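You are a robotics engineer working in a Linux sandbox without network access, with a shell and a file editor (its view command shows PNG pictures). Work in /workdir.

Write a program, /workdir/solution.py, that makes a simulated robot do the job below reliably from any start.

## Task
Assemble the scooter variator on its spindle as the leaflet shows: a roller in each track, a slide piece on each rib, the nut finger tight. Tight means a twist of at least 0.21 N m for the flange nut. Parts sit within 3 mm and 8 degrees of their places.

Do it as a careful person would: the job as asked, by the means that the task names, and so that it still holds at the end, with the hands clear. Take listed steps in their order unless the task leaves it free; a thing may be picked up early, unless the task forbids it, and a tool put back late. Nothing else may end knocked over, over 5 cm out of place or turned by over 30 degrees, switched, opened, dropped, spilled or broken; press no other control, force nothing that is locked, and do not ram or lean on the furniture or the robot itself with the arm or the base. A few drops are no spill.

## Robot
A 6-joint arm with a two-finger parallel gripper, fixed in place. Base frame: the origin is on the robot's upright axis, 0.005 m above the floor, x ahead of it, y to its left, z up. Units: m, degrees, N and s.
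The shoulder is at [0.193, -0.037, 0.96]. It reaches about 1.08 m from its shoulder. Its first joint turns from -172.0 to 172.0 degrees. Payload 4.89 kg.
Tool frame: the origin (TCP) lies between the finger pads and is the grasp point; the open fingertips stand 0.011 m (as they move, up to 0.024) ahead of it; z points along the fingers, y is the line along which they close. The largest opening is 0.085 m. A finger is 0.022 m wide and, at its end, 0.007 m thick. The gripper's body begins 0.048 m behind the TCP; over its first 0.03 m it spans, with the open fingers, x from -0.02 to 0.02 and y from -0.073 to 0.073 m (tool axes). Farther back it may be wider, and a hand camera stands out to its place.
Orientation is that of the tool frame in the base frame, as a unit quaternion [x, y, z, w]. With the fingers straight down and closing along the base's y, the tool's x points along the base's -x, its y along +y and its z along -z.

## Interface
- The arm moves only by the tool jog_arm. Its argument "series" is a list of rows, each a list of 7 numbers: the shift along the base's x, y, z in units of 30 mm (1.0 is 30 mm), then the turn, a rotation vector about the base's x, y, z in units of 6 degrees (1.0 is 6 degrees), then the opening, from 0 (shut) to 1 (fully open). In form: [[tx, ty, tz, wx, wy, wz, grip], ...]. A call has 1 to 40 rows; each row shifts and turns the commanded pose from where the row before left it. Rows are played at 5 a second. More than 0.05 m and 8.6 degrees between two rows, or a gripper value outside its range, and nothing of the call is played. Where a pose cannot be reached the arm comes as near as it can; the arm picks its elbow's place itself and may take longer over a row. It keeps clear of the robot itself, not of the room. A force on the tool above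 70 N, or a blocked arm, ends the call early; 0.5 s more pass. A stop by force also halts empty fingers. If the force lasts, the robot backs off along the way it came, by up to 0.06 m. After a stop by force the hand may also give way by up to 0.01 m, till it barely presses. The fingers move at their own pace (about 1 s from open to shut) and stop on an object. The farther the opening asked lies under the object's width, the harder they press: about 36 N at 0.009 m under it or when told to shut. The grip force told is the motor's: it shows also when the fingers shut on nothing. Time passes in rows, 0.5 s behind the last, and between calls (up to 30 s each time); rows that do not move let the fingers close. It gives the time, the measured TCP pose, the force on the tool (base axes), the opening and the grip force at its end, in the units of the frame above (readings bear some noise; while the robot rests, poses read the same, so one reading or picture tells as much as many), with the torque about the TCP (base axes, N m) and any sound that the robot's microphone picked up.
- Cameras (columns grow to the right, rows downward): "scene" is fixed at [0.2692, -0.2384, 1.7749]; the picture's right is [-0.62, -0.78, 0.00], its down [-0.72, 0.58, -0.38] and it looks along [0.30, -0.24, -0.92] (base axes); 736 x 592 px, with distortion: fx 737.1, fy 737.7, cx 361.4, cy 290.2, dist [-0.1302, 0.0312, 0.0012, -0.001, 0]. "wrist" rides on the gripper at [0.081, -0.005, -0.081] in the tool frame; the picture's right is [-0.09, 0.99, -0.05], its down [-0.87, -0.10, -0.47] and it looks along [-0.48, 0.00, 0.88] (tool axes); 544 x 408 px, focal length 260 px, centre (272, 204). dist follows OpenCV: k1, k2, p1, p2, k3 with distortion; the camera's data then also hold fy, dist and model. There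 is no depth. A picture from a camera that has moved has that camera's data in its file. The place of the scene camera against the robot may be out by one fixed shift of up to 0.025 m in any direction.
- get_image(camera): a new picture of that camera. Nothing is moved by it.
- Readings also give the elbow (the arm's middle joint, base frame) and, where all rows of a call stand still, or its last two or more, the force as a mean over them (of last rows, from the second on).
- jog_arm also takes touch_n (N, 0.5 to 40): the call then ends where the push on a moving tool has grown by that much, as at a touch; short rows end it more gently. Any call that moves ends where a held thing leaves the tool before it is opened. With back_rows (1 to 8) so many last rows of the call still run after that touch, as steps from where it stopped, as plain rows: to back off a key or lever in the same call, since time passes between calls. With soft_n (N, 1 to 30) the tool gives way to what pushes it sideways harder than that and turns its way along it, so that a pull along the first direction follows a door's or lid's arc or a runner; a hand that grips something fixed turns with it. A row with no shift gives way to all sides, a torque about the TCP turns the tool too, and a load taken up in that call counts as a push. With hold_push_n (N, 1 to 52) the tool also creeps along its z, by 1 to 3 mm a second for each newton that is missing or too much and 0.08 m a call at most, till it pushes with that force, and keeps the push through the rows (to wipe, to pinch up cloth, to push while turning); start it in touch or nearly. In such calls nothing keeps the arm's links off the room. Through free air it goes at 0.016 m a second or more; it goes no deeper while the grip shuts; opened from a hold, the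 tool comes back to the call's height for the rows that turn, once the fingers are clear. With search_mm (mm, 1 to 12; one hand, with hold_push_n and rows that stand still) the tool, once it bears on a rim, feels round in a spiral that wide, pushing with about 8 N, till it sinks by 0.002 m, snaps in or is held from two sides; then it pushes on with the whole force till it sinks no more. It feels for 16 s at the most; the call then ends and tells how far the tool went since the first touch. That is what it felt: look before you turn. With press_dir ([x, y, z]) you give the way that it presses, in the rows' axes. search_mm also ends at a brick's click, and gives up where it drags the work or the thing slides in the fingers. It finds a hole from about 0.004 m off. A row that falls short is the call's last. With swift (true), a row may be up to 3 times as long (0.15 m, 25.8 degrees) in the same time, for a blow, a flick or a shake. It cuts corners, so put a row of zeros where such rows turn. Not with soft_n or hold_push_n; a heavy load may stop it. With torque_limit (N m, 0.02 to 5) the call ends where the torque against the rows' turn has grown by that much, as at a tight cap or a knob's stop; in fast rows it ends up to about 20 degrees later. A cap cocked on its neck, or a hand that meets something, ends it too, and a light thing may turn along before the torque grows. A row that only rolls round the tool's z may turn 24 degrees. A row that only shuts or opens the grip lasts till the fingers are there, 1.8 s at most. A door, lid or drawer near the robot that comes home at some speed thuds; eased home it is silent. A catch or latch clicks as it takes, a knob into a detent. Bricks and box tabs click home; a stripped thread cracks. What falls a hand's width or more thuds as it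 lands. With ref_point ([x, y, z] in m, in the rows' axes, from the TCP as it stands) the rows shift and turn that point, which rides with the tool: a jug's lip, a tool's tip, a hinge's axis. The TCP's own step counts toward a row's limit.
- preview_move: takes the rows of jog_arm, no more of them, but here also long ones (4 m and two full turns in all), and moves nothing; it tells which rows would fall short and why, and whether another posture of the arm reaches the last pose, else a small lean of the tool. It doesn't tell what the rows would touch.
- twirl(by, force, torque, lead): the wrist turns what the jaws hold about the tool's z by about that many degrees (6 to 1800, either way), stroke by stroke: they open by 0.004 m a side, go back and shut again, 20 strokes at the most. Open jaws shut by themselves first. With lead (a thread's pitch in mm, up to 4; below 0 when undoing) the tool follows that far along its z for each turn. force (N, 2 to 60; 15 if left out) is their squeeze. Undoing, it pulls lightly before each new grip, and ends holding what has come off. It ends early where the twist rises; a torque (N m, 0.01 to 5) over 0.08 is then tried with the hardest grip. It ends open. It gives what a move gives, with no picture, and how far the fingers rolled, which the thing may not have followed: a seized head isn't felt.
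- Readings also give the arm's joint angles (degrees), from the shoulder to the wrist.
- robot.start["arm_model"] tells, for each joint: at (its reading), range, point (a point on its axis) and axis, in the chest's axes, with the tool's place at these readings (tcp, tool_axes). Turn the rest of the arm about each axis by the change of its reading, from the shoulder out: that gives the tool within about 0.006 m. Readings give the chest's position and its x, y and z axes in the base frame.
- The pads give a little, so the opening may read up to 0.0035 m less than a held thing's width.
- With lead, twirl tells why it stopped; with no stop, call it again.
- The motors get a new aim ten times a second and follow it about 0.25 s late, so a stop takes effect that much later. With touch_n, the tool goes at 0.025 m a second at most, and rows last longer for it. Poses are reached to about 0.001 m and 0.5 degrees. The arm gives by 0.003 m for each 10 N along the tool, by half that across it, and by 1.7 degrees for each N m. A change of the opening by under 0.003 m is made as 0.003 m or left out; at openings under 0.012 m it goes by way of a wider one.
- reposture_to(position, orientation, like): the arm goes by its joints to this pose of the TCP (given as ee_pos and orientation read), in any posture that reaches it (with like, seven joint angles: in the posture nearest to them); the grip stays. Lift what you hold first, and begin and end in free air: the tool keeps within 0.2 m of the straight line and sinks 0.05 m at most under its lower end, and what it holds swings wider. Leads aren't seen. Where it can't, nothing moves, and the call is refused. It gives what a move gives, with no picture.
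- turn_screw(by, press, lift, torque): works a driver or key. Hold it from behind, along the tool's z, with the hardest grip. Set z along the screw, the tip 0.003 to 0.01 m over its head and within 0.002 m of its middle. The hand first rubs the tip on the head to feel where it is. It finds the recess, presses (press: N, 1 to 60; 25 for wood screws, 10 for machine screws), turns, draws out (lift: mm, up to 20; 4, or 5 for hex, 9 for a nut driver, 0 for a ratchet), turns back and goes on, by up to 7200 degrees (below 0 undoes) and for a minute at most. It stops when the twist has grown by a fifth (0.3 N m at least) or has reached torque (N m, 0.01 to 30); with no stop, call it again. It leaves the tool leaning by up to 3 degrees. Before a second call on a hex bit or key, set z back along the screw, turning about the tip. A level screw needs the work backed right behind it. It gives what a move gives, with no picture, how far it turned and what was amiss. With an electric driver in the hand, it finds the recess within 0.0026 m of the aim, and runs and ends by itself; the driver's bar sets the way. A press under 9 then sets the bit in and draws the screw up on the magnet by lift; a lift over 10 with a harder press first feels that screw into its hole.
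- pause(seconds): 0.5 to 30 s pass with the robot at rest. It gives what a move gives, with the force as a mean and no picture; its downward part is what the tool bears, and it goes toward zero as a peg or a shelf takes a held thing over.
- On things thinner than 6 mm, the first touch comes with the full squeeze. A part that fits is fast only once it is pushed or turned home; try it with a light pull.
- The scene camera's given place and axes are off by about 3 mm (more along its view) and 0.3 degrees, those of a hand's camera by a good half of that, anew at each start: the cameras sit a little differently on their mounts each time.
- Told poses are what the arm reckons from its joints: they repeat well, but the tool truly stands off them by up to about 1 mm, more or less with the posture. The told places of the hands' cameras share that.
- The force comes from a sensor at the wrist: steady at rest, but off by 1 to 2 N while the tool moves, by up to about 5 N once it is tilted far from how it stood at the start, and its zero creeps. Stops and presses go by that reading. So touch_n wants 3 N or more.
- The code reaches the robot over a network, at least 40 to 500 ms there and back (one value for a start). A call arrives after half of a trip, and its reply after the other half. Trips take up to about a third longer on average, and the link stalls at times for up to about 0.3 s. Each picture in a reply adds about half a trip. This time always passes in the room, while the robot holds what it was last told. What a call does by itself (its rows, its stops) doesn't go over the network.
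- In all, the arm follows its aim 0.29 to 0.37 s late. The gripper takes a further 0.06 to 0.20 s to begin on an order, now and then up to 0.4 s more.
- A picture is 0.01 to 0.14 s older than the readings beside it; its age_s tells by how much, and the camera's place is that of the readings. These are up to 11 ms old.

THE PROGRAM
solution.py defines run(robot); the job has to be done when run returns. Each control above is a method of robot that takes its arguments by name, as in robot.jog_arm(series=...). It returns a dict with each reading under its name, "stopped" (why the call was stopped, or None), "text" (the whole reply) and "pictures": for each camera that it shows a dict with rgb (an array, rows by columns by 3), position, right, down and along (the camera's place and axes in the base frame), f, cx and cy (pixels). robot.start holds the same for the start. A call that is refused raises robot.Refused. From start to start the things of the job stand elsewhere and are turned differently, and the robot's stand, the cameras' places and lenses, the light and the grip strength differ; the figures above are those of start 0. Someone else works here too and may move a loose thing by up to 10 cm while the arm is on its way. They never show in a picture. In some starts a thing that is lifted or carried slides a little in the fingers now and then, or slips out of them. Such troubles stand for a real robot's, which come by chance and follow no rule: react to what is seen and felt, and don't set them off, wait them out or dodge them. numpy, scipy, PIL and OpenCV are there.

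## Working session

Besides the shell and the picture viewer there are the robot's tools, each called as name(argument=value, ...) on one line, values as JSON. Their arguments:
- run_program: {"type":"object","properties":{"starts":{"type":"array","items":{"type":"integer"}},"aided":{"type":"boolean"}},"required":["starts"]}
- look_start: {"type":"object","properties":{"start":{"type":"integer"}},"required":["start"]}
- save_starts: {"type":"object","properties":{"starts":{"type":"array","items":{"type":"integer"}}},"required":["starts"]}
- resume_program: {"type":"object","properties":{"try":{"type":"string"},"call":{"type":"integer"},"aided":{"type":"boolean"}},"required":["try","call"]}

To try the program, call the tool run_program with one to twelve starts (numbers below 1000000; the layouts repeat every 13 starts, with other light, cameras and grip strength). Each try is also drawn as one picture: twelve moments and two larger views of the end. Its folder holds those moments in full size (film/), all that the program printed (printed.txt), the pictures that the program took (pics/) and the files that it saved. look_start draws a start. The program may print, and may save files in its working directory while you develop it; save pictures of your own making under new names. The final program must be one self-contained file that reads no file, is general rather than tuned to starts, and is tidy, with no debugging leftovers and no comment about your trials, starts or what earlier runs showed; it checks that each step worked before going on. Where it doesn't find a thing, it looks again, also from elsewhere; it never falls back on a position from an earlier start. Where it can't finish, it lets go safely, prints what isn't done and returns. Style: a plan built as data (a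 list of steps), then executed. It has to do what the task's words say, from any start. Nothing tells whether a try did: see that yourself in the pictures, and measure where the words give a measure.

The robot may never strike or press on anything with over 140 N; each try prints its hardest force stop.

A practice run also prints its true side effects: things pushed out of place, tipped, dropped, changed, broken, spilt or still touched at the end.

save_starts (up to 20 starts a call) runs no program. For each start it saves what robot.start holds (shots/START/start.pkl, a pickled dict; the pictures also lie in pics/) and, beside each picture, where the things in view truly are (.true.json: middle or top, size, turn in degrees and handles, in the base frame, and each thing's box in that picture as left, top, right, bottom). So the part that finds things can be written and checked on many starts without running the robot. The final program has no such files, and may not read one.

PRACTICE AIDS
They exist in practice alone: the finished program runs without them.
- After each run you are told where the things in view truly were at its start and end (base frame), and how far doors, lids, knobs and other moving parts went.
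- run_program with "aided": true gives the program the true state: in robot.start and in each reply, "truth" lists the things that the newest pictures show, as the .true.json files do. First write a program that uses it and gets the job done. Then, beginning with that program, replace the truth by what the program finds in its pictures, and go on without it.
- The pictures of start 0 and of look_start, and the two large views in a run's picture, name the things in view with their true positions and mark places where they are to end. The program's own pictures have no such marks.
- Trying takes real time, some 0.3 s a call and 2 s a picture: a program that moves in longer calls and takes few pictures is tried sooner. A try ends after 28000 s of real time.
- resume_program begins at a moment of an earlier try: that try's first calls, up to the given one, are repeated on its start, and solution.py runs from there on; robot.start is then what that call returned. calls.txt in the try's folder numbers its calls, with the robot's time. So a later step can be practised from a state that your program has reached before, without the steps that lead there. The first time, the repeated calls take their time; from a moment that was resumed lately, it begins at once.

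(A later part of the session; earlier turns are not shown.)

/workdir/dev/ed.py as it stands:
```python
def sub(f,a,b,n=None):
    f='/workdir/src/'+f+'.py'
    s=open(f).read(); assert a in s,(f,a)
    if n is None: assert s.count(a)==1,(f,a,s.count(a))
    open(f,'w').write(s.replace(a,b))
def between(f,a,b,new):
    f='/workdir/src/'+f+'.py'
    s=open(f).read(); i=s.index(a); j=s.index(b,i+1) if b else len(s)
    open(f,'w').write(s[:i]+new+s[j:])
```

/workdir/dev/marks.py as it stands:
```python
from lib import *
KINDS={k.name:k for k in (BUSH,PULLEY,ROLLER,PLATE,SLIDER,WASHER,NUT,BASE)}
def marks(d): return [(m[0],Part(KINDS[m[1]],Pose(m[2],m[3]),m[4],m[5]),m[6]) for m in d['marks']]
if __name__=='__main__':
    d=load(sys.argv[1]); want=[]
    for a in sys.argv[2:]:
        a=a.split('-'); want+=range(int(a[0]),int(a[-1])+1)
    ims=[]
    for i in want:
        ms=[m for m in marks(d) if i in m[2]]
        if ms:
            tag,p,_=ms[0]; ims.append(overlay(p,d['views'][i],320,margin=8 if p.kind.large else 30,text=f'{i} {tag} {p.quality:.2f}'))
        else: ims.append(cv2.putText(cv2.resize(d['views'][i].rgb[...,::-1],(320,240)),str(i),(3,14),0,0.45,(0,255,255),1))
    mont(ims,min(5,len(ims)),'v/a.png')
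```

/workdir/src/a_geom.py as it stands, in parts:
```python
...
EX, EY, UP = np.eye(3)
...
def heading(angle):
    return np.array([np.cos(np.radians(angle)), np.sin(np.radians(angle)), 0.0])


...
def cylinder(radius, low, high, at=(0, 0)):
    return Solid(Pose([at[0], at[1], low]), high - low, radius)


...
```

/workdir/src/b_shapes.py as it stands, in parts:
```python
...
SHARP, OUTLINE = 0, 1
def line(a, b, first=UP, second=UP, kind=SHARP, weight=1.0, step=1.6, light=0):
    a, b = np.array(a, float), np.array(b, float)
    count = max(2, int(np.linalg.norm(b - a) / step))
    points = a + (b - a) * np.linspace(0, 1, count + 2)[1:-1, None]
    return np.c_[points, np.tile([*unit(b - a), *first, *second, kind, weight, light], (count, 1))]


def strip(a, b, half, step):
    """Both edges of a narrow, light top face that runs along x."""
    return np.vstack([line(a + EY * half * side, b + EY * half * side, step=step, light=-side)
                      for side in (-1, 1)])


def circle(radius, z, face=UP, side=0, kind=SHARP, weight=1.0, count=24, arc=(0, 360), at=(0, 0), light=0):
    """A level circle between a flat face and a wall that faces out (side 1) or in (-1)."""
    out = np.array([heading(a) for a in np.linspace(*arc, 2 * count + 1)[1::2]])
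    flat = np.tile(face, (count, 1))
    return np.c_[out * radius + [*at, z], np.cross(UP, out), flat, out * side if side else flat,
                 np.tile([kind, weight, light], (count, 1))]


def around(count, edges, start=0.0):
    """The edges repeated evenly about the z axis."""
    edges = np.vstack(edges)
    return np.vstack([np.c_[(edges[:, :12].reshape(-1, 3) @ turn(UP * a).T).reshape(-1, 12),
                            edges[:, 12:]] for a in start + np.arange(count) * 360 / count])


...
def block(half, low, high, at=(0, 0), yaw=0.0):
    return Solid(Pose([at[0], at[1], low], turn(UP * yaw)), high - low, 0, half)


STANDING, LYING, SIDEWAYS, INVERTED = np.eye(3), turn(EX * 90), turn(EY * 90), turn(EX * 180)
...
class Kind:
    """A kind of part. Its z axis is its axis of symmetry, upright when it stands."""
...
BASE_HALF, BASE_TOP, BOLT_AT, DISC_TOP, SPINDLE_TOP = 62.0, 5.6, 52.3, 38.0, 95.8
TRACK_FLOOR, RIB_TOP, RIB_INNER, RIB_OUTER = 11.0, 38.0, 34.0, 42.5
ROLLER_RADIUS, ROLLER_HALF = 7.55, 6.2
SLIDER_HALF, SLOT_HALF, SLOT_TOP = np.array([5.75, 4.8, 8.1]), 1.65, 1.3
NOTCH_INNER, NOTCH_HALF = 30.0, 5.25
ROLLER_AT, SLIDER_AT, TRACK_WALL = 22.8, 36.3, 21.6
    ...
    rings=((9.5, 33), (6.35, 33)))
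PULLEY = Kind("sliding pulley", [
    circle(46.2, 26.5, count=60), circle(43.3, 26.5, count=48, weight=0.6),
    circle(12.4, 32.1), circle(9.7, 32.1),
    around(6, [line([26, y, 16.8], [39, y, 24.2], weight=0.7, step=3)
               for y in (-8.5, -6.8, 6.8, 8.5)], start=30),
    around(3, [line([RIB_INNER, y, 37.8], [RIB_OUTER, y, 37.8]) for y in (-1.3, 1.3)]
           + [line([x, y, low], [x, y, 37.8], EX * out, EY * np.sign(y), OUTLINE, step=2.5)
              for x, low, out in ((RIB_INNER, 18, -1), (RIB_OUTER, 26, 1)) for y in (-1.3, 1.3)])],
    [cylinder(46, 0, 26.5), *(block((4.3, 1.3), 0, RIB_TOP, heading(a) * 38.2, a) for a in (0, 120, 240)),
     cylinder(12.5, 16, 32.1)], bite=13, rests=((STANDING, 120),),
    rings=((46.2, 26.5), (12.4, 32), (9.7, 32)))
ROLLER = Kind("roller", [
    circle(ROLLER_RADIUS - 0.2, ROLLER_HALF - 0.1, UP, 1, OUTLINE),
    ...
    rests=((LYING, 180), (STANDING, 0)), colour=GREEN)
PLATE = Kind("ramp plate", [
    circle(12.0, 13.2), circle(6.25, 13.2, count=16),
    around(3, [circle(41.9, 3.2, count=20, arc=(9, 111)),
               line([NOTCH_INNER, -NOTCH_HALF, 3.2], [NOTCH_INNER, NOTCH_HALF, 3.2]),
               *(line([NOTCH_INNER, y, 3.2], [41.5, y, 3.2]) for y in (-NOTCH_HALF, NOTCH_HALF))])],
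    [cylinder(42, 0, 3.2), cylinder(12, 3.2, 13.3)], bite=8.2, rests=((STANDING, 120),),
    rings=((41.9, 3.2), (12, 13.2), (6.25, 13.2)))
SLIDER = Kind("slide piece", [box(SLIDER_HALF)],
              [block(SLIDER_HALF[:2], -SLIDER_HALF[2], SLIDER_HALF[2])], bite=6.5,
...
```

View /workdir/start0/pics/000_scene.png

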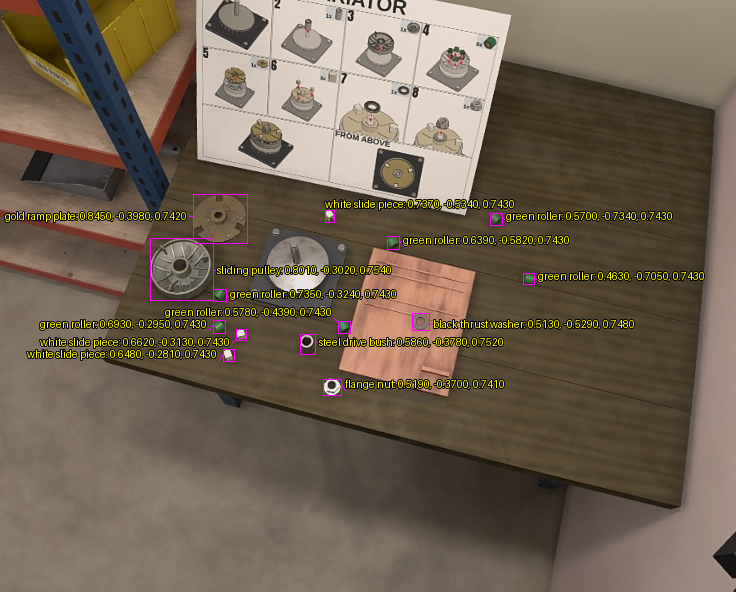

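```bash
cd /workdir && cat runs/009_start1/log.txt | cut -c1-220 | head -120; ls runs/009_start1 runs/009_start1/film
```

```text
base [744.74 183.79 746.82] scale 0.9724 q 0.88 dz -0.56 spindle top [ 0.16 -0.09 -0.01] tilt 0.14
stock [] 14 of 14
table touch [  45. -105.    0.] 0.3518309742525876
inspect drive bush [10, 11] q 0.77 moved [ 0.43  0.09 -0.35] foot -0.4 lean 0.2 tilt 0
pick drive bush final True lean [-0. -0.  0.] roll 3 open 26.5 tips 14.9
  left 0.8 width 18.4 force 70.4 view 12 q 0.67 before [ 0.01 -0.19 23.35] after [-0.05  0.3  23.35] dyaw -0.0
  in hand 13 [-0.2  -0.14  0.32] [ 0.   -0.05 -0.05] q 0.70 0.67 open 18.4
  over [ 0.6  -0.42 58.64] roll -4 lean [0.11 0.41 0.  ]
  press left -0.06 [ 0.4  -0.12 -0.06] [0.9, 0.2, 0.5] [-0.01, 0.1, 0.01] stopped in row 22: the force o
  confirm [14, 15] q 0.65 [ 0.08 -0.32 -0.37] [ 0.64 -0.79  0.28] on spindle [ 0.23  0.74 37.56] t 96.1
inspect sliding pulley [16, 17] q 0.70 moved [-0.13  0.2   0.45] foot -0.0 lean 0.6 tilt 1
pick sliding pulley final True lean [-0. -0.  0.] roll 1 open 32.1 tips 20.1
  left -0.5 width 25.9 force 71.1 view 18 q 0.43 before [ 0.52  0.01 23.35] after [ 0.36  0.04 23.35] dyaw 0.6
  in hand 19 [0.37 0.11 0.73] [ 0.01  1.01 -0.83] q 0.49 0.59 open 25.9
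  over [ 0.04  0.11 59.24] roll 16 lean [0.14 0.08 0.  ]
  press left 3.44 [-0.16  0.31  3.44] [1.0, 0.1, 0.9] [-0.01, 0.17, 0.0] stopped in row 21: the force o
  search [0.74 1.51 3.54] None clock: 139.4
ee_pos: [0.7459, 0.1853, 0.8286]
orientation: [-0.166, 0.986, -0.001, 0.0]
ft_force: [-2.3, 0.8, 8.1]
mean force: [0.61, -0.42, 6.34]
wrist_torque: [0.04, 0.04, 0.01]
opening: 0.0259
grasp_force: 70.3
joint angles: [4.3, 39.7, 0.0, 83.8, 123.5, 90.1, -14.8]
elbow: [0.3299, 0.027, 1.2871
  press left 3.54 [0.94 1.31 3.54] [1.5, 0.0, 0.8] [-0.04, 0.12, 0.0] stopped in row 3: the force on
  search [-1.26 -0.39  3.44] stopped in row 3: it sank and bears again, or is held from two sides; the commanded pose is now the measured one clock: 145.4
ee_pos: [0.7439, 0.1834, 0.8285]
orientation: [-0.177, 0.984, 0.0, 0.002]
ft_force: [2.2, -0.1, -2.2]
mean force: [-0.34, -0.81, 5.98]
wrist_torque: [0.12, 0.09, 0.0]
opening: 0.0259
grasp_force: 71.0
joint angles: [4.1, 39.3, 0.0, 84.6, 124.1, 89.9, -16.3]
elbow: [0.3281, 0.026, 1.2889
  press left 3.44 [-1.26 -0.39  3.44] [0.8, -0.8, 0.1] [0.09, 0.15, 0.0] stopped in row 3: the force on
  search [0.84 1.81 3.54] stopped in row 3: it sank and bears again, or is held from two sides; the commanded pose is now the measured one clock: 161.4
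ee_pos: [0.746, 0.1856, 0.8286]
orientation: [-0.159, 0.987, -0.003, 0.0]
ft_force: [-0.6, -0.5, 1.7]
mean force: [0.6, -0.19, 6.2]
wrist_torque: [-0.06, -0.03, 0.01]
opening: 0.0259
grasp_force: 70.6
joint angles: [4.3, 39.6, 0.0, 84.0, 123.7, 90.2, -14.0]
elbow: [0.3301, 0.028, 1.2872
  press left 3.44 [0.74 1.61 3.44] [-0.5, -0.8, 1.1] [0.03, -0.05, 0.0] stopped in row 3: the force on
  search [-0.86 -0.99  3.54] stopped in row 3: it sank and bears again, or is held from two sides; the commanded pose is now the measured one clock: 168.2
ee_pos: [0.7443, 0.1828, 0.8286]
orientation: [-0.167, 0.986, 0.003, 0.004]
ft_force: [0.7, 0.3, -1.9]
mean force: [-0.84, -1.19, 6.32]
wrist_torque: [0.06, -0.06, -0.01]
opening: 0.0259
grasp_force: 71.1
joint angles: [3.9, 39.2, 0.0, 84.8, 124.4, 89.6, -15.2]
elbow: [0.327, 0.0249, 1.
  confirm [20, 21] q 0.72 [-0.34  0.27 -1.99] [ 0.03 -0.94  1.54] on spindle [ 0.59 -0.49 39.04] t 175.6
     sliding pulley [0.02 0.   0.03] 0.01 q 0.74
inspect roller [22, 23] q 0.90 moved [0.45 0.03 0.02] foot -0.3 lean 3.1 tilt 93
pick roller final True lean [0. 0. 0.] roll 59 open 20.1 tips 6.0
  left -0.6 width 11.9 force 71.0 view 24 q 0.77 before [-0.3   0.41 22.61] after [-0.28 -0.   22.61] dyaw 0.0
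  in hand 25 [-0.86 -0.    0.66] [ 0.   -1.12  0.04] q 0.77 0.70 open 11.9
  over [ 0.04 -0.   21.9 ] roll 17 lean [-0. -0.  0.]
  roller left 8.35 [ 0.04 -0.1  12.9 ] stopped in row 6: the force on
  confirm [26, 27] q 0.79 [ 0.11  1.5  -1.02] [0.03 2.01 1.45] on spindle [-12.54  18.57  56.74] t 205.1
     sliding pulley [ 0.19  0.28 -0.04] 0.05 q 0.42
inspect roller [28, 29] q 0.89 moved [ 1.   -1.02 -0.59] foot 0.4 lean 0.2 tilt 90
pick roller final True lean [-0. -0.  0.] roll 67 open 20.1 tips 6.4
  left 0.1 width 11.9 force 70.8 view 30 q 0.74 before [ 0.02 -0.25 22.74] after [ 0.56 -0.   22.74] dyaw 0.1
  in hand 31 [-0.87  0.    0.76] [-0.   -0.51 -0.07] q 0.75 0.49 open 11.9
  over [-0.07 -0.16 22.01] roll 18 lean [-0. -0.  0.]
  roller left 7.99 [ 0.23 -0.26 12.41] stopped in row 7: the force on
  confirm [32, 33] q 0.41 [ 1.08  2.35 -1.  ] [-0.96 -0.36 -0.8 ] on spindle [  9.55 -19.57  56.66] t 239.3
     sliding pulley [0.08 0.7  0.05] -1.36 q 0.51
inspect roller [34, 35, 36, 37] q 0.82 moved [-0.02  0.53  0.25] foot -0.3 lean 0.7 tilt 89
pick roller final True lean [-0.  0.  0.] roll -5 open 20.1 tips 5.8
  left 0.9 width 11.9 force 70.6 view 38 q 0.74 before [ 0.02  0.07 23.5 ] after [-0.55 -0.   23.5 ] dyaw -0.4
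  in hand 39 [-0.36  0.    0.34] [ 0.  -1.1 -0.3] q 0.76 0.69 open 11.9
  over [ 0.15  0.19 23.  ] roll -43 lean [ 0. -0.  0.]
  roller left 8.24 [-0.15  0.29 11.9 ] stopped in row 7: the force on
  confirm [40, 41] q 0.34 [-1.73 -0.96 -0.9 ] [ 0.61 -0.27  1.77] on spindle [12.48 17.32 56.9 ] t 282.9
     sliding pulley [ 0.29 -0.84  0.11] -1.67 q 0.55
inspect roller [42, 43] q 0.89 moved [ 0.38  0.13 -0.58] foot 0.2 lean 0.4 tilt 90
pick roller final True lean [ 0. -0.  0.] roll -41 open 20.1 tips 6.3
  left 0.1 width 11.9 force 71.0 view 44 q 0.76 before [ 0.71 -0.72 22.71] after [ 0.95  0.   22.72] dyaw -0.1
  in hand 45 [0.38 0.   0.2 ] [ 0.    0.75 -0.02] q 0.77 0.55 open 11.9
  over [-0.15  0.19 22.18] roll -47 lean [ 0. -0.  0.]
  roller left 7.33 [-0.15 -0.01 11.78] stopped in row 8: the force on
  confirm [46, 47] q 0.38 [ 0.01 -1.07 -1.03] [-1.68  1.5   2.19] on spindle [-10.56 -19.45  56.77] t 320.3
     sliding pulley [-0.38  0.58  0.06] 0.18 q 0.65
inspect roller [48, 49] q 0.90 moved [-0.03  0.05 -0.69] foot -0.0 lean 1.2 tilt 91
pick roller final True lean [0. 0. 0.] roll 20 open 20.1 tips 6.1
  left 0.5 width 11.9 force 70.9 view 50 q 0.73 before [ 0.02 -0.28 23.17] after [ 0.2  -0.   23.17] dyaw 0.6
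  in hand 51 [-0.15  0.    0.03] [ 0.   -0.08  0.39] q 0.73 0.79 open 11.9
  over [-0.16 -0.05 22.86] roll 73 lean [ 0. -0.  0.]
  roller left 7.97 [-0.46 -0.15 11.96] stopped in row 8: the force on
  confirm [52, 53] q 0.82 [ 0.13  0.42 -0.82] [-1.45 -0.46  0.26] on spindle [-23.28   0.01  57.09] t 352.3
     sliding pulley [ 0.5   0.73 -0.06] -0.10 q 0.70
inspect roller [54, 55] q 0.90 moved [ 0.25  0.56 -0.48] foot 0.0 lean 1.3 tilt 89
pick roller final True lean [-0.  0.  0.] roll -9 open 20.1 tips 6.2
  left -0.0 width 11.9 force 70.5 view 56 q 0.76 before [ 0.38  0.13 22.64] after [ 0.23  0.   22.64] dyaw 0.5
  in hand 57 [-0.06 -0.   -0.2 ] [0.   0.33 0.09] q 0.77 0.76 open 11.9
  over [ 0.09 -0.04 22.45] roll 76 lean [ 0. -0.  0.]
  roller left 8.23 [-0.11  0.06 12.75] stopped in row 7: the force on
  confirm [58, 59] q 0.39 [2.1  0.08 0.29] [ 0.13  0.88 -3.32] on spindle [21.47  0.91 58.21] t 384.3
     sliding pulley [ 0.71 -0.71  0.03] 1.11 q 0.61
inspect ramp plate [60, 61, 62] q 0.89 moved [0.24 0.23 0.08] foot -0.2 lean 0.0 tilt 0
pick ramp plate final True lean [-0.  0.  0.] roll -1 open 31.1 tips 5.3
  left -0.8 width 24.1 force 70.5 view 63 q 0.79 before [ 0.32  0.14 21.87] after [ 0.22  0.21 21.87] dyaw -0.1
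  in hand 64 [0.01 0.05 0.17] [ 0.   -0.29 -0.13] q 0.80 0.78 open 24.1
  over [-0.01  0.03 27.25] roll -14 lean [ 0.55 -0.03  0.  ]
  press left 0.85 [0.29 0.03 0.85] [0.7, -0.2, 0.7] [0.06, 0.05, 0.0] stopped in row 12: the force o
  confirm [65, 66] q 0.83 [ 0.12 -0.18 -0.77] [ 0.11 -0.91  0.13] on spindle [ 0.17  0.5  70.73] t 423.0
     sliding pulley [ 0.68 -0.45 -0.01] 1.29 q 0.74
     ramp plate [0. 0. 0.] 0.00 q 0.82
inspect slide piece [67, 68] q 0.88 moved [ 0.09 -0.18 -0.57] foot 9.6 lean 2.2 tilt 2
  slot [ 0.   -0.01  0.09  0.5 ] [67, 68]
runs/009_start1:
calls.txt
film
film.png
log.txt
pics
printed.txt
solution.py
views.pkl

runs/009_start1/film:
00_0s.png
01_26s.png
02_60s.png
03_90s.png
04_117s.png
05_181s.png
06_225s.png
07_281s.png
08_351s.png
09_458s.png
10_573s.png
11_783s.png
```

```bash
cd /workdir/dev && python - <<'E'
from ed import *
between('b_shapes','PULLEY = Kind(','ROLLER = Kind(','''PULLEY = Kind("sliding pulley", [
    circle(45.9, RIM_TOP, count=60, light=1), circle(43.0, RIM_TOP, count=48, light=-1),
    circle(9.8, HUB_TOP, light=-1),
    around(6, [strip([inner, y, low], [outer, y, high], 0.87, 2.4) for y in (-7.65, 7.65)
               for inner, low, outer, high in ((15, 16.5, 23, 16.5), (26, 16.7, 41, 24.5))], start=30),
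    around(3, [strip([35.5, 0, 37.1], [43.3, 0, 37.1], 1.1, 1.2)]
           + [line([x, y, low], [x, y, 36.1], EX * out, EY * np.sign(y), OUTLINE, step=2.5)
              for x, low, out in ((34.5, 18, -1), (43.6, 29, 1)) for y in (-1.35, 1.35)])],
    [cylinder(46, 0, RIM_TOP), *(block((4.75, 1.35), 0, RIB_TOP, heading(a) * 39.25, a) for a in (0, 120, 240)),
     cylinder(HUB_RADIUS, 16, HUB_TOP)], bite=12, rests=((STANDING, 120),),
    rings=((45.9, RIM_TOP), (12.6, HUB_TOP), (9.8, HUB_TOP)))
''')
sub('b_shapes','TRACK_FLOOR, RIB_TOP, RIB_INNER, RIB_OUTER = 11.0, 38.0, 34.0, 42.5','TRACK_FLOOR, RIM_TOP, HUB_TOP, HUB_RADIUS, RIB_TOP = 10.7, 28.4, 31.1, 13.3, 38.0')
sub('b_shapes','np.array([5.75, 4.8, 8.1])','np.array([5.72, 4.8, 8.0])')
between('b_shapes','PLATE = Kind(','SLIDER = Kind(','''PLATE = Kind("ramp plate", [
    circle(12.25, 13.0), circle(5.9, 13.0, count=16),
    around(3, [circle(42, 3.0, count=20, arc=(9, 111)),
               line([NOTCH_INNER, -NOTCH_HALF, 3.0], [NOTCH_INNER, NOTCH_HALF, 3.0]),
               *(line([NOTCH_INNER, y, 3.0], [41.5, y, 3.0]) for y in (-NOTCH_HALF, NOTCH_HALF))])],
    [cylinder(42, 0, 3.0), cylinder(12.25, 3.0, 13.1)], bite=8.2, rests=((STANDING, 120),),
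    rings=((42, 3.0), (12.25, 13.0), (5.9, 13.0)))
''')
sub('b_shapes','NOTCH_INNER, NOTCH_HALF = 30.0, 5.25','NOTCH_INNER, NOTCH_HALF = 30.1, 5.25')
E
cd /workdir && python dev/marks.py 009_start1 16-21 24-27 32-33 58-59 65; cat dev/t_grips.py
```

```text
from lib import *
W=Counter(s.kind for s in PLAN)
class R: pass
for s in map(int,sys.argv[1:]):
    d=load(SURVEYS[s]); t=time.time()
    b=Bench(d['base'],d['views']); b.take_stock(d['views'],W); t1=time.time()
    r=R(); r.start=start(s); arm=Arm(r); h=Handler(arm,b)
    out=[]
    for p in b.loose:
        g=h.choose_grip(p)
        if not g or not g.final: out.append((p.kind.name,b.frame.to_local(p.centre()).round().tolist(),round(p.pose.tilt),g and round(np.linalg.norm(lean_and_yaw(g.tool.axes)[0])),g and g.tool.to_local(p.centre()).round(1).tolist()))
    print(s,round(t1-t,1),round(time.time()-t1,1),b.frame.to_local(b.walls[-1].pose.p)+[200,-400,0],out)
```

View /workdir/v/a.png

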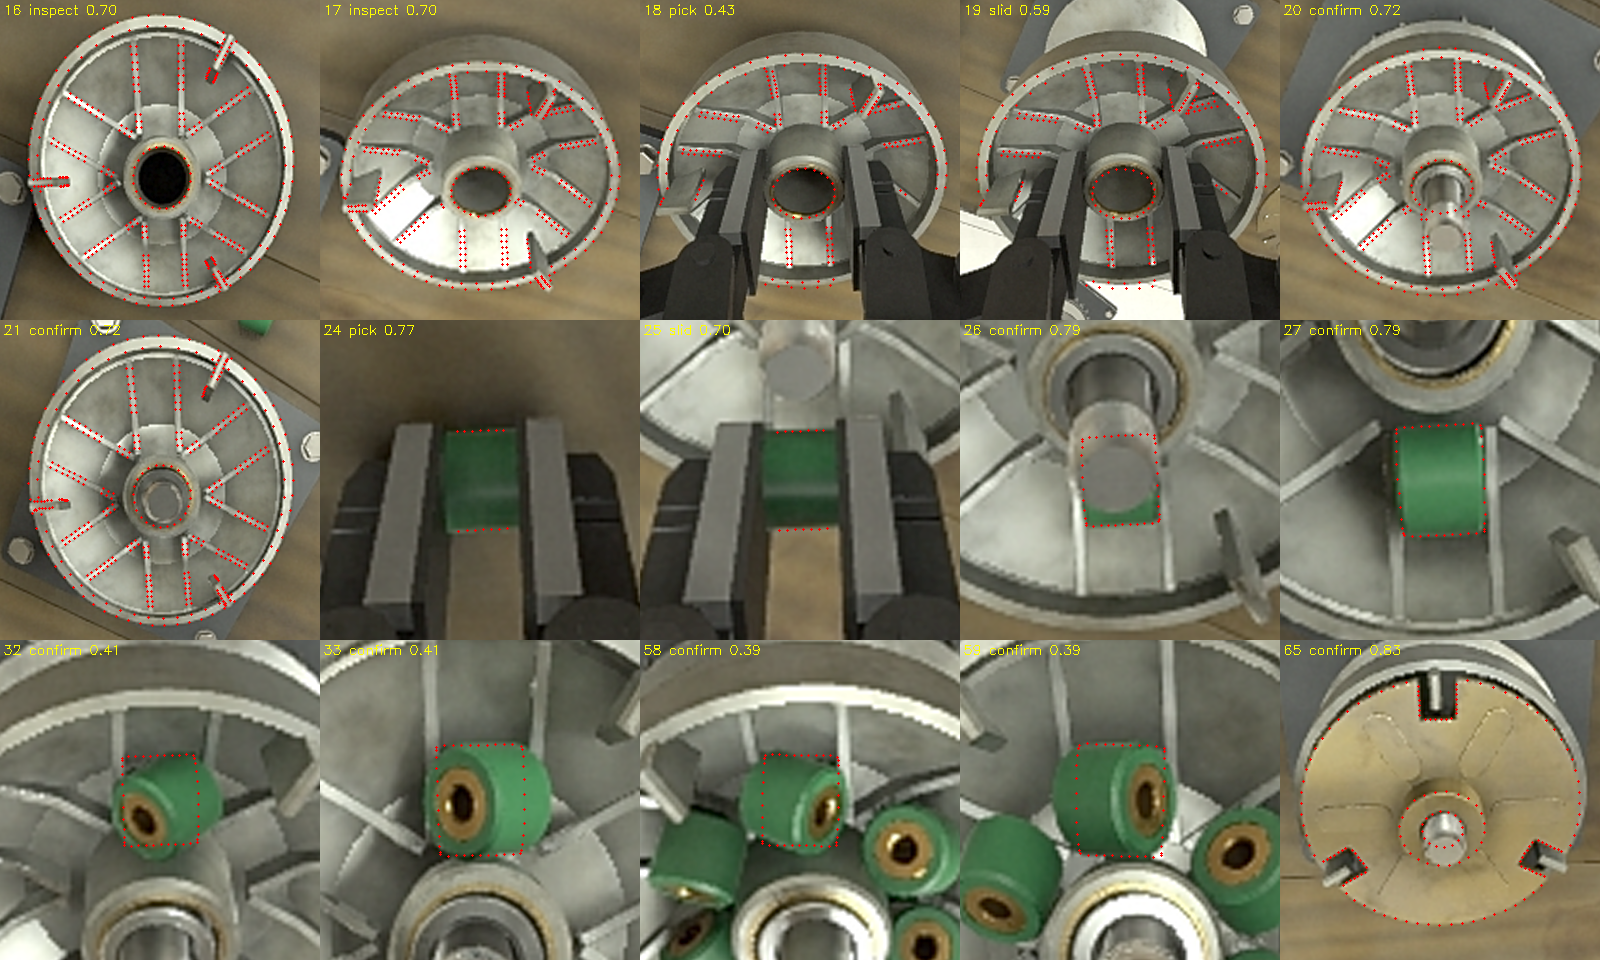

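```bash
cd /workdir && cat dev/tail_exp.py; cut -c1-150 runs/010_start1/log.txt | head -70; sed -n 120,175p runs/009_start1/log.txt | cut -c1-200 | grep -v "^[a-z_ ]*:"
```

```text
def run(robot):
    arm = Arm(robot); rng = np.random.default_rng(1); out = []
    for mode in range(4):
        for k in range(6):
            goal = Pose([800 + rng.uniform(-40, 40), 100 + rng.uniform(-40, 40), 900], downward(rng.uniform(-60, 60)))
            side = heading(bearing(goal.p) + 90); rad = heading(bearing(goal.p))
            arm.move(goal.shifted(UP * 10)); arm.move(goal, pace=5)
            e = [arm.pose.p - goal.p]; aim = goal
            for i in range(4):
                if mode == 0: arm.move(goal.shifted(UP * 4), goal, pace=2.5)
                if mode == 1: arm.move(goal.shifted(UP * 4 + side * 4), goal, pace=2.5)
                if mode == 2: arm.move(goal.shifted(UP * 6 + side * 4), goal.shifted(UP * 4), goal, pace=5, rest=2)
                if mode == 3: arm.move(goal, pace=5, rest=3)
                e.append(arm.pose.p - goal.p)
            arm.feel(arm.pose.shifted(-UP * 3)); e.append(arm.pose.p - goal.p)
            arm.feel(arm.pose.shifted(-UP * 10)); e.append(arm.pose.p - goal.p)
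            arm.move(rest=10); e.append(arm.pose.p - goal.p)
            out.append('%d R %s T %s' % (mode, np.round(np.array(e) @ rad, 1), np.round(np.array(e) @ side, 1)))
    open('log.txt', 'w').write('\n'.join(out))
0 R [ 0.5  0.2 -0.7  0.2  0.2  0.   0.1  0.1] T [-0.  -0.1 -0.1 -0.5 -0.3 -0.1 -0.5 -0.5]
0 R [-0.6  0.1  0.3 -0.6  0.5  0.7  0.6  0.6] T [ 0.4 -0.9 -0.1  0.3  0.1 -0.1  0.2  0.2]
0 R [-0.1 -0.1  0.  -0.2  0.7  0.6  1.   0.9] T [-0.   0.1  0.2  0.2 -0.2 -0.  -0.3 -0.3]
0 R [-0.5  0.4  0.1  0.1  0.1  0.6  0.3  0.3] T [-0.1 -0.5 -0.2 -0.2  0.5  0.4  0.5  0.5]
0 R [-1.   0.6 -0.   0.   0.  -0.3  0.2  0.2] T [ 0.1  0.3 -0.2 -0.1  0.1 -0.1 -0.1 -0.1]
0 R [ 0.6 -0.  -0.9  0.6  0.   0.1 -0.1 -0.1] T [ 0.5 -0.3 -0.2  0.4 -0.1  0.1  0.1  0.1]
1 R [ 0.4 -0.5  0.2 -0.4 -0.4 -0.2  0.1  0.1] T [-0.   0.4  0.2  0.4  0.1 -0.3 -0.1 -0.1]
1 R [-0.2  0.7  0.2  0.3 -0.3 -0.3 -0.5 -0.5] T [ 0.6  0.   0.1 -0.2  0.8  0.6  0.6  0.6]
1 R [-0.1 -0.4  0.7  0.2  0.3  0.3  0.5  0.5] T [ 0.1  0.3 -0.5  0.1 -0.  -0.   0.1  0.1]
1 R [-0.5  0.3 -0.2  0.3 -0.1 -0.2 -0.2 -0.2] T [ 0.9 -0.2  0.1  0.   0.1 -0.3 -0.2 -0.3]
1 R [ 0.1 -0.6  0.5 -0.4 -0.5 -0.6  0.5  0.5] T [ 0.2  0.5 -0.   0.4  0.4  0.1 -0.1 -0.1]
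1 R [ 0.2 -0.2  0.1 -0.1  0.5  0.6  0.8  0.8] T [-0.2  0.8 -0.   0.1 -0.4 -0.4 -0.4 -0.4]
2 R [ 0.3 -0.6  0.2 -0.1 -0.  -0.   0.1  0.1] T [ 0.1  0.1 -0.4 -0.2  0.4  0.2  0.4  0.4]
2 R [ 0.1  0.1  0.3 -0.5  0.3  0.2 -0.  -0. ] T [-0.3  0.2  0.5 -0.4 -0.2 -0.  -0.1 -0.1]
2 R [ 0.9 -0.5  0.8 -0.7 -0.3 -0.3  0.   0. ] T [ 0.4  0.  -0.1 -0.1 -0.2 -0.1 -0.3 -0.3]
2 R [ 0.7 -0.7 -0.3  0.5 -0.3 -0.4 -0.4 -0.4] T [ 0.7 -0.4  0.2  0.1 -0.3 -0.4 -0.5 -0.5]
2 R [ 0.4 -0.2 -0.1 -0.4 -0.2 -0.1 -0.4 -0.3] T [ 0.3 -0.   0.3 -0.3 -0.1 -0.   0.1  0.1]
2 R [-1.1  1.3 -0.3  0.3 -0.4  0.4  0.4  0.4] T [ 0.2  0.5 -0.3 -0.2  0.4  0.1  0.1  0.1]
3 R [ 0.5 -0.5  0.7 -0.   0.4  0.3  0.3  0.2] T [-0.5  0.   0.8 -0.1 -0.3 -0.2 -0.  -0. ]
3 R [-0.3  0.1 -0.3  0.   0.8  0.5  0.6  0.6] T [-0.3  0.5 -0.3  0.8 -0.6 -0.8 -0.7 -0.7]
3 R [ 0.4  0.3 -0.5 -0.5  0.7  0.9  0.7  0.7] T [ 0.  -0.2 -0.  -0.1 -0.3  0.3  0.5  0.5]
3 R [ 0.2  0.4 -0.7  0.5  0.5 -0.2 -0.3 -0.3] T [ 0.2 -0.5 -0.  -0.   0.1  0.3  0.3  0.3]
3 R [0.2 0.2 0.2 0.1 0.1 0.1 0.1 0.1] T [ 0.1  0.   0.1  0.  -0.1  0.   0.1  0.1]
3 R [-0.3  0.4 -0.4  0.6  0.7  0.4  0.6  0.6] T [ 0.2 -0.1  0.3  0.1 -0.  -0.2 -0.3 -0.3]
  slot [ 0.   -0.01  0.09  0.5 ] [67, 68]
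pick slide piece final True lean [-0. -0.  0.] roll 38 open 17.3 tips 19.3
  left -0.2 width 9.4 force 70.9 view 69 q 0.46 before [-0.23  0.11 25.41] after [-0.17 -0.   25.41] dyaw 0.2
  in hand 70 [ 0.03 -0.   -0.16] [ 0.02 -4.67  0.29] q 0.50 0.69 open 9.4
  over [ 0.49  0.07 11.92] roll -14 lean [0.04 0.26 0.  ]
  press left 4.22 [ 0.79 -0.03  4.22] [0.7, 0.0, 1.2] [-0.01, 0.06, 0.0] stopped in row 5: the force on
  search [-2.21 -0.03 -2.18] stopped in row 3: it sank and bears again, or is held from two sides; the commanded pose is now the measured one clock: 457.8

  press left -2.08 [-2.31 -0.03 -2.08] [0.6, -1.0, 1.1] [0.11, -0.05, 0.0] stopped in row 2: the force on
  confirm [71, 72] q 0.79 [ 2.37 -0.2   0.38] [-0.01  1.94 -1.  ] on spindle [  0.13 -35.33  74.22] t 466.1
     sliding pulley [ 0.56  0.23 -0.03] -1.43 q 0.71
     ramp plate [0.06 0.18 0.12] 0.67 q 0.78
inspect slide piece [73, 74] q 0.91 moved [ 0.57 -0.03 -0.82] foot -0.9 lean 2.1 tilt 2
  slot [ 0.47  0.11 -0.01  0.  ] [73, 74]
pick slide piece final True lean [-0. -0.  0.] roll -6 open 17.3 tips 8.9
  left -0.3 width 9.4 force 71.6 view 75 q 0.43 before [-0.14  0.15 25.36] after [-0.48 -0.   25.36] dyaw -0.2
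  in hand 76 [-0.14  0.   -0.01] [-0.01 -1.3  -0.29] q 0.50 0.65 open 9.4
  over [ 0.14  0.35 12.11] roll 108 lean [0.05 0.02 0.  ]
  press left -0.89 [ 0.54  0.05 -0.89] [-0.6, -0.5, 1.1] [0.13, -0.09, 0.01] stopped in row 7: the force on
  confirm [77, 78] q 0.68 [-0.05 -0.29 -0.45] [-3.72  0.12  0.9 ] on spindle [31.65 19.52 74.7 ] t 504.0
     sliding pulley [-0.94  0.27  0.09] 0.25 q 0.78
     ramp plate [-0.21 -0.25  0.12] 0.29 q 0.80
inspect slide piece [79, 80] q 0.93 moved [-0.04  0.04 -0.06] foot -0.1 lean 0.8 tilt 1
  slot [ 0.   -0.01 -0.    0.  ] [79, 80]
  slot [ 0.56  0.13 -0.    0.01] [79, 80, 81]
pick slide piece final True lean [-0. -0.  0.] roll 38 open 17.3 tips 9.4
  left -0.0 width 9.4 force 70.8 view 82 q 0.51 before [ 0.51  0.49 25.74] after [ 0.9  -0.   25.74] dyaw 0.5
  in hand 83 [-0.15 -0.    0.09] [ 0.01 -0.44  0.31] q 0.59 0.60 open 9.4
  over [ 0.1   0.56 11.63] roll 44 lean [ 0.27 -0.23  0.  ]
  press left -0.37 [ 0.7   0.26 -0.37] [0.3, -1.3, 1.4] [0.07, 0.1, 0.0] stopped in row 6: the force on
  confirm [84, 85] q 0.76 [0.08 0.39 0.06] [ 2.37 -1.57  0.34] on spindle [-32.18  19.53  75.81] t 551.2
     sliding pulley [ 0.13 -0.21 -0.01] -0.00 q 0.75
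     ramp plate [0.19 0.41 0.02] -0.78 q 0.73
inspect thrust washer [86, 87] q 0.75 moved [ 0.34 -0.01 -0.49] foot 10.3 lean 10.2 tilt 10
pick thrust washer final True lean [ -1. -10.   0.] roll 10 open 32.3 tips 11.3
  left 0.4 width 23.0 force 70.6 view 88 q 0.64 before [ 0.16  0.06 23.34] after [-0.09  0.06 23.38] dyaw -0.2
  in hand 89 [-0.14  0.04  0.26] [ 0.   -1.24  0.03] q 0.64 0.80 open 23.0
  over [ 0.14 -0.02 14.17] roll 6 lean [-0.21 -0.11  0.  ]
  press left 0.67 [0.14 0.08 0.67] [0.5, 0.1, 1.1] [-0.03, 0.05, 0.01] stopped in row 7: the force on
  confirm [90, 91] q 0.70 [-0.15  0.13 -0.73] [ 0.85  2.45 -0.06] on spindle [-0.2  -0.08 85.84] t 583.6
     sliding pulley [0.11 0.   0.02] -0.78 q 0.73
     ramp plate [ 0.04 -0.11  0.02] -0.06 q 0.78
inspect flange nut [92, 93] q 0.83 moved [ 0.18 -0.24  0.02] foot -0.9 lean 0.5 tilt 0
pick flange nut final True lean [-0.  0.  0.] roll -25 open 25.7 tips 3.6
  left -0.1 width 17.6 force 70.6 view 94 q 0.77 before [-0.47 -0.04 21.8 ] after [-0.48  0.13 21.8 ] dyaw -0.5
  in hand 95 [-0.22  0.09  0.1 ] [-0.   -0.53 -0.31] q 0.78 0.76 open 17.6
  over [ 0.32 -0.04 10.67] roll -4 lean [ 0.08 -0.05  0.  ]
```

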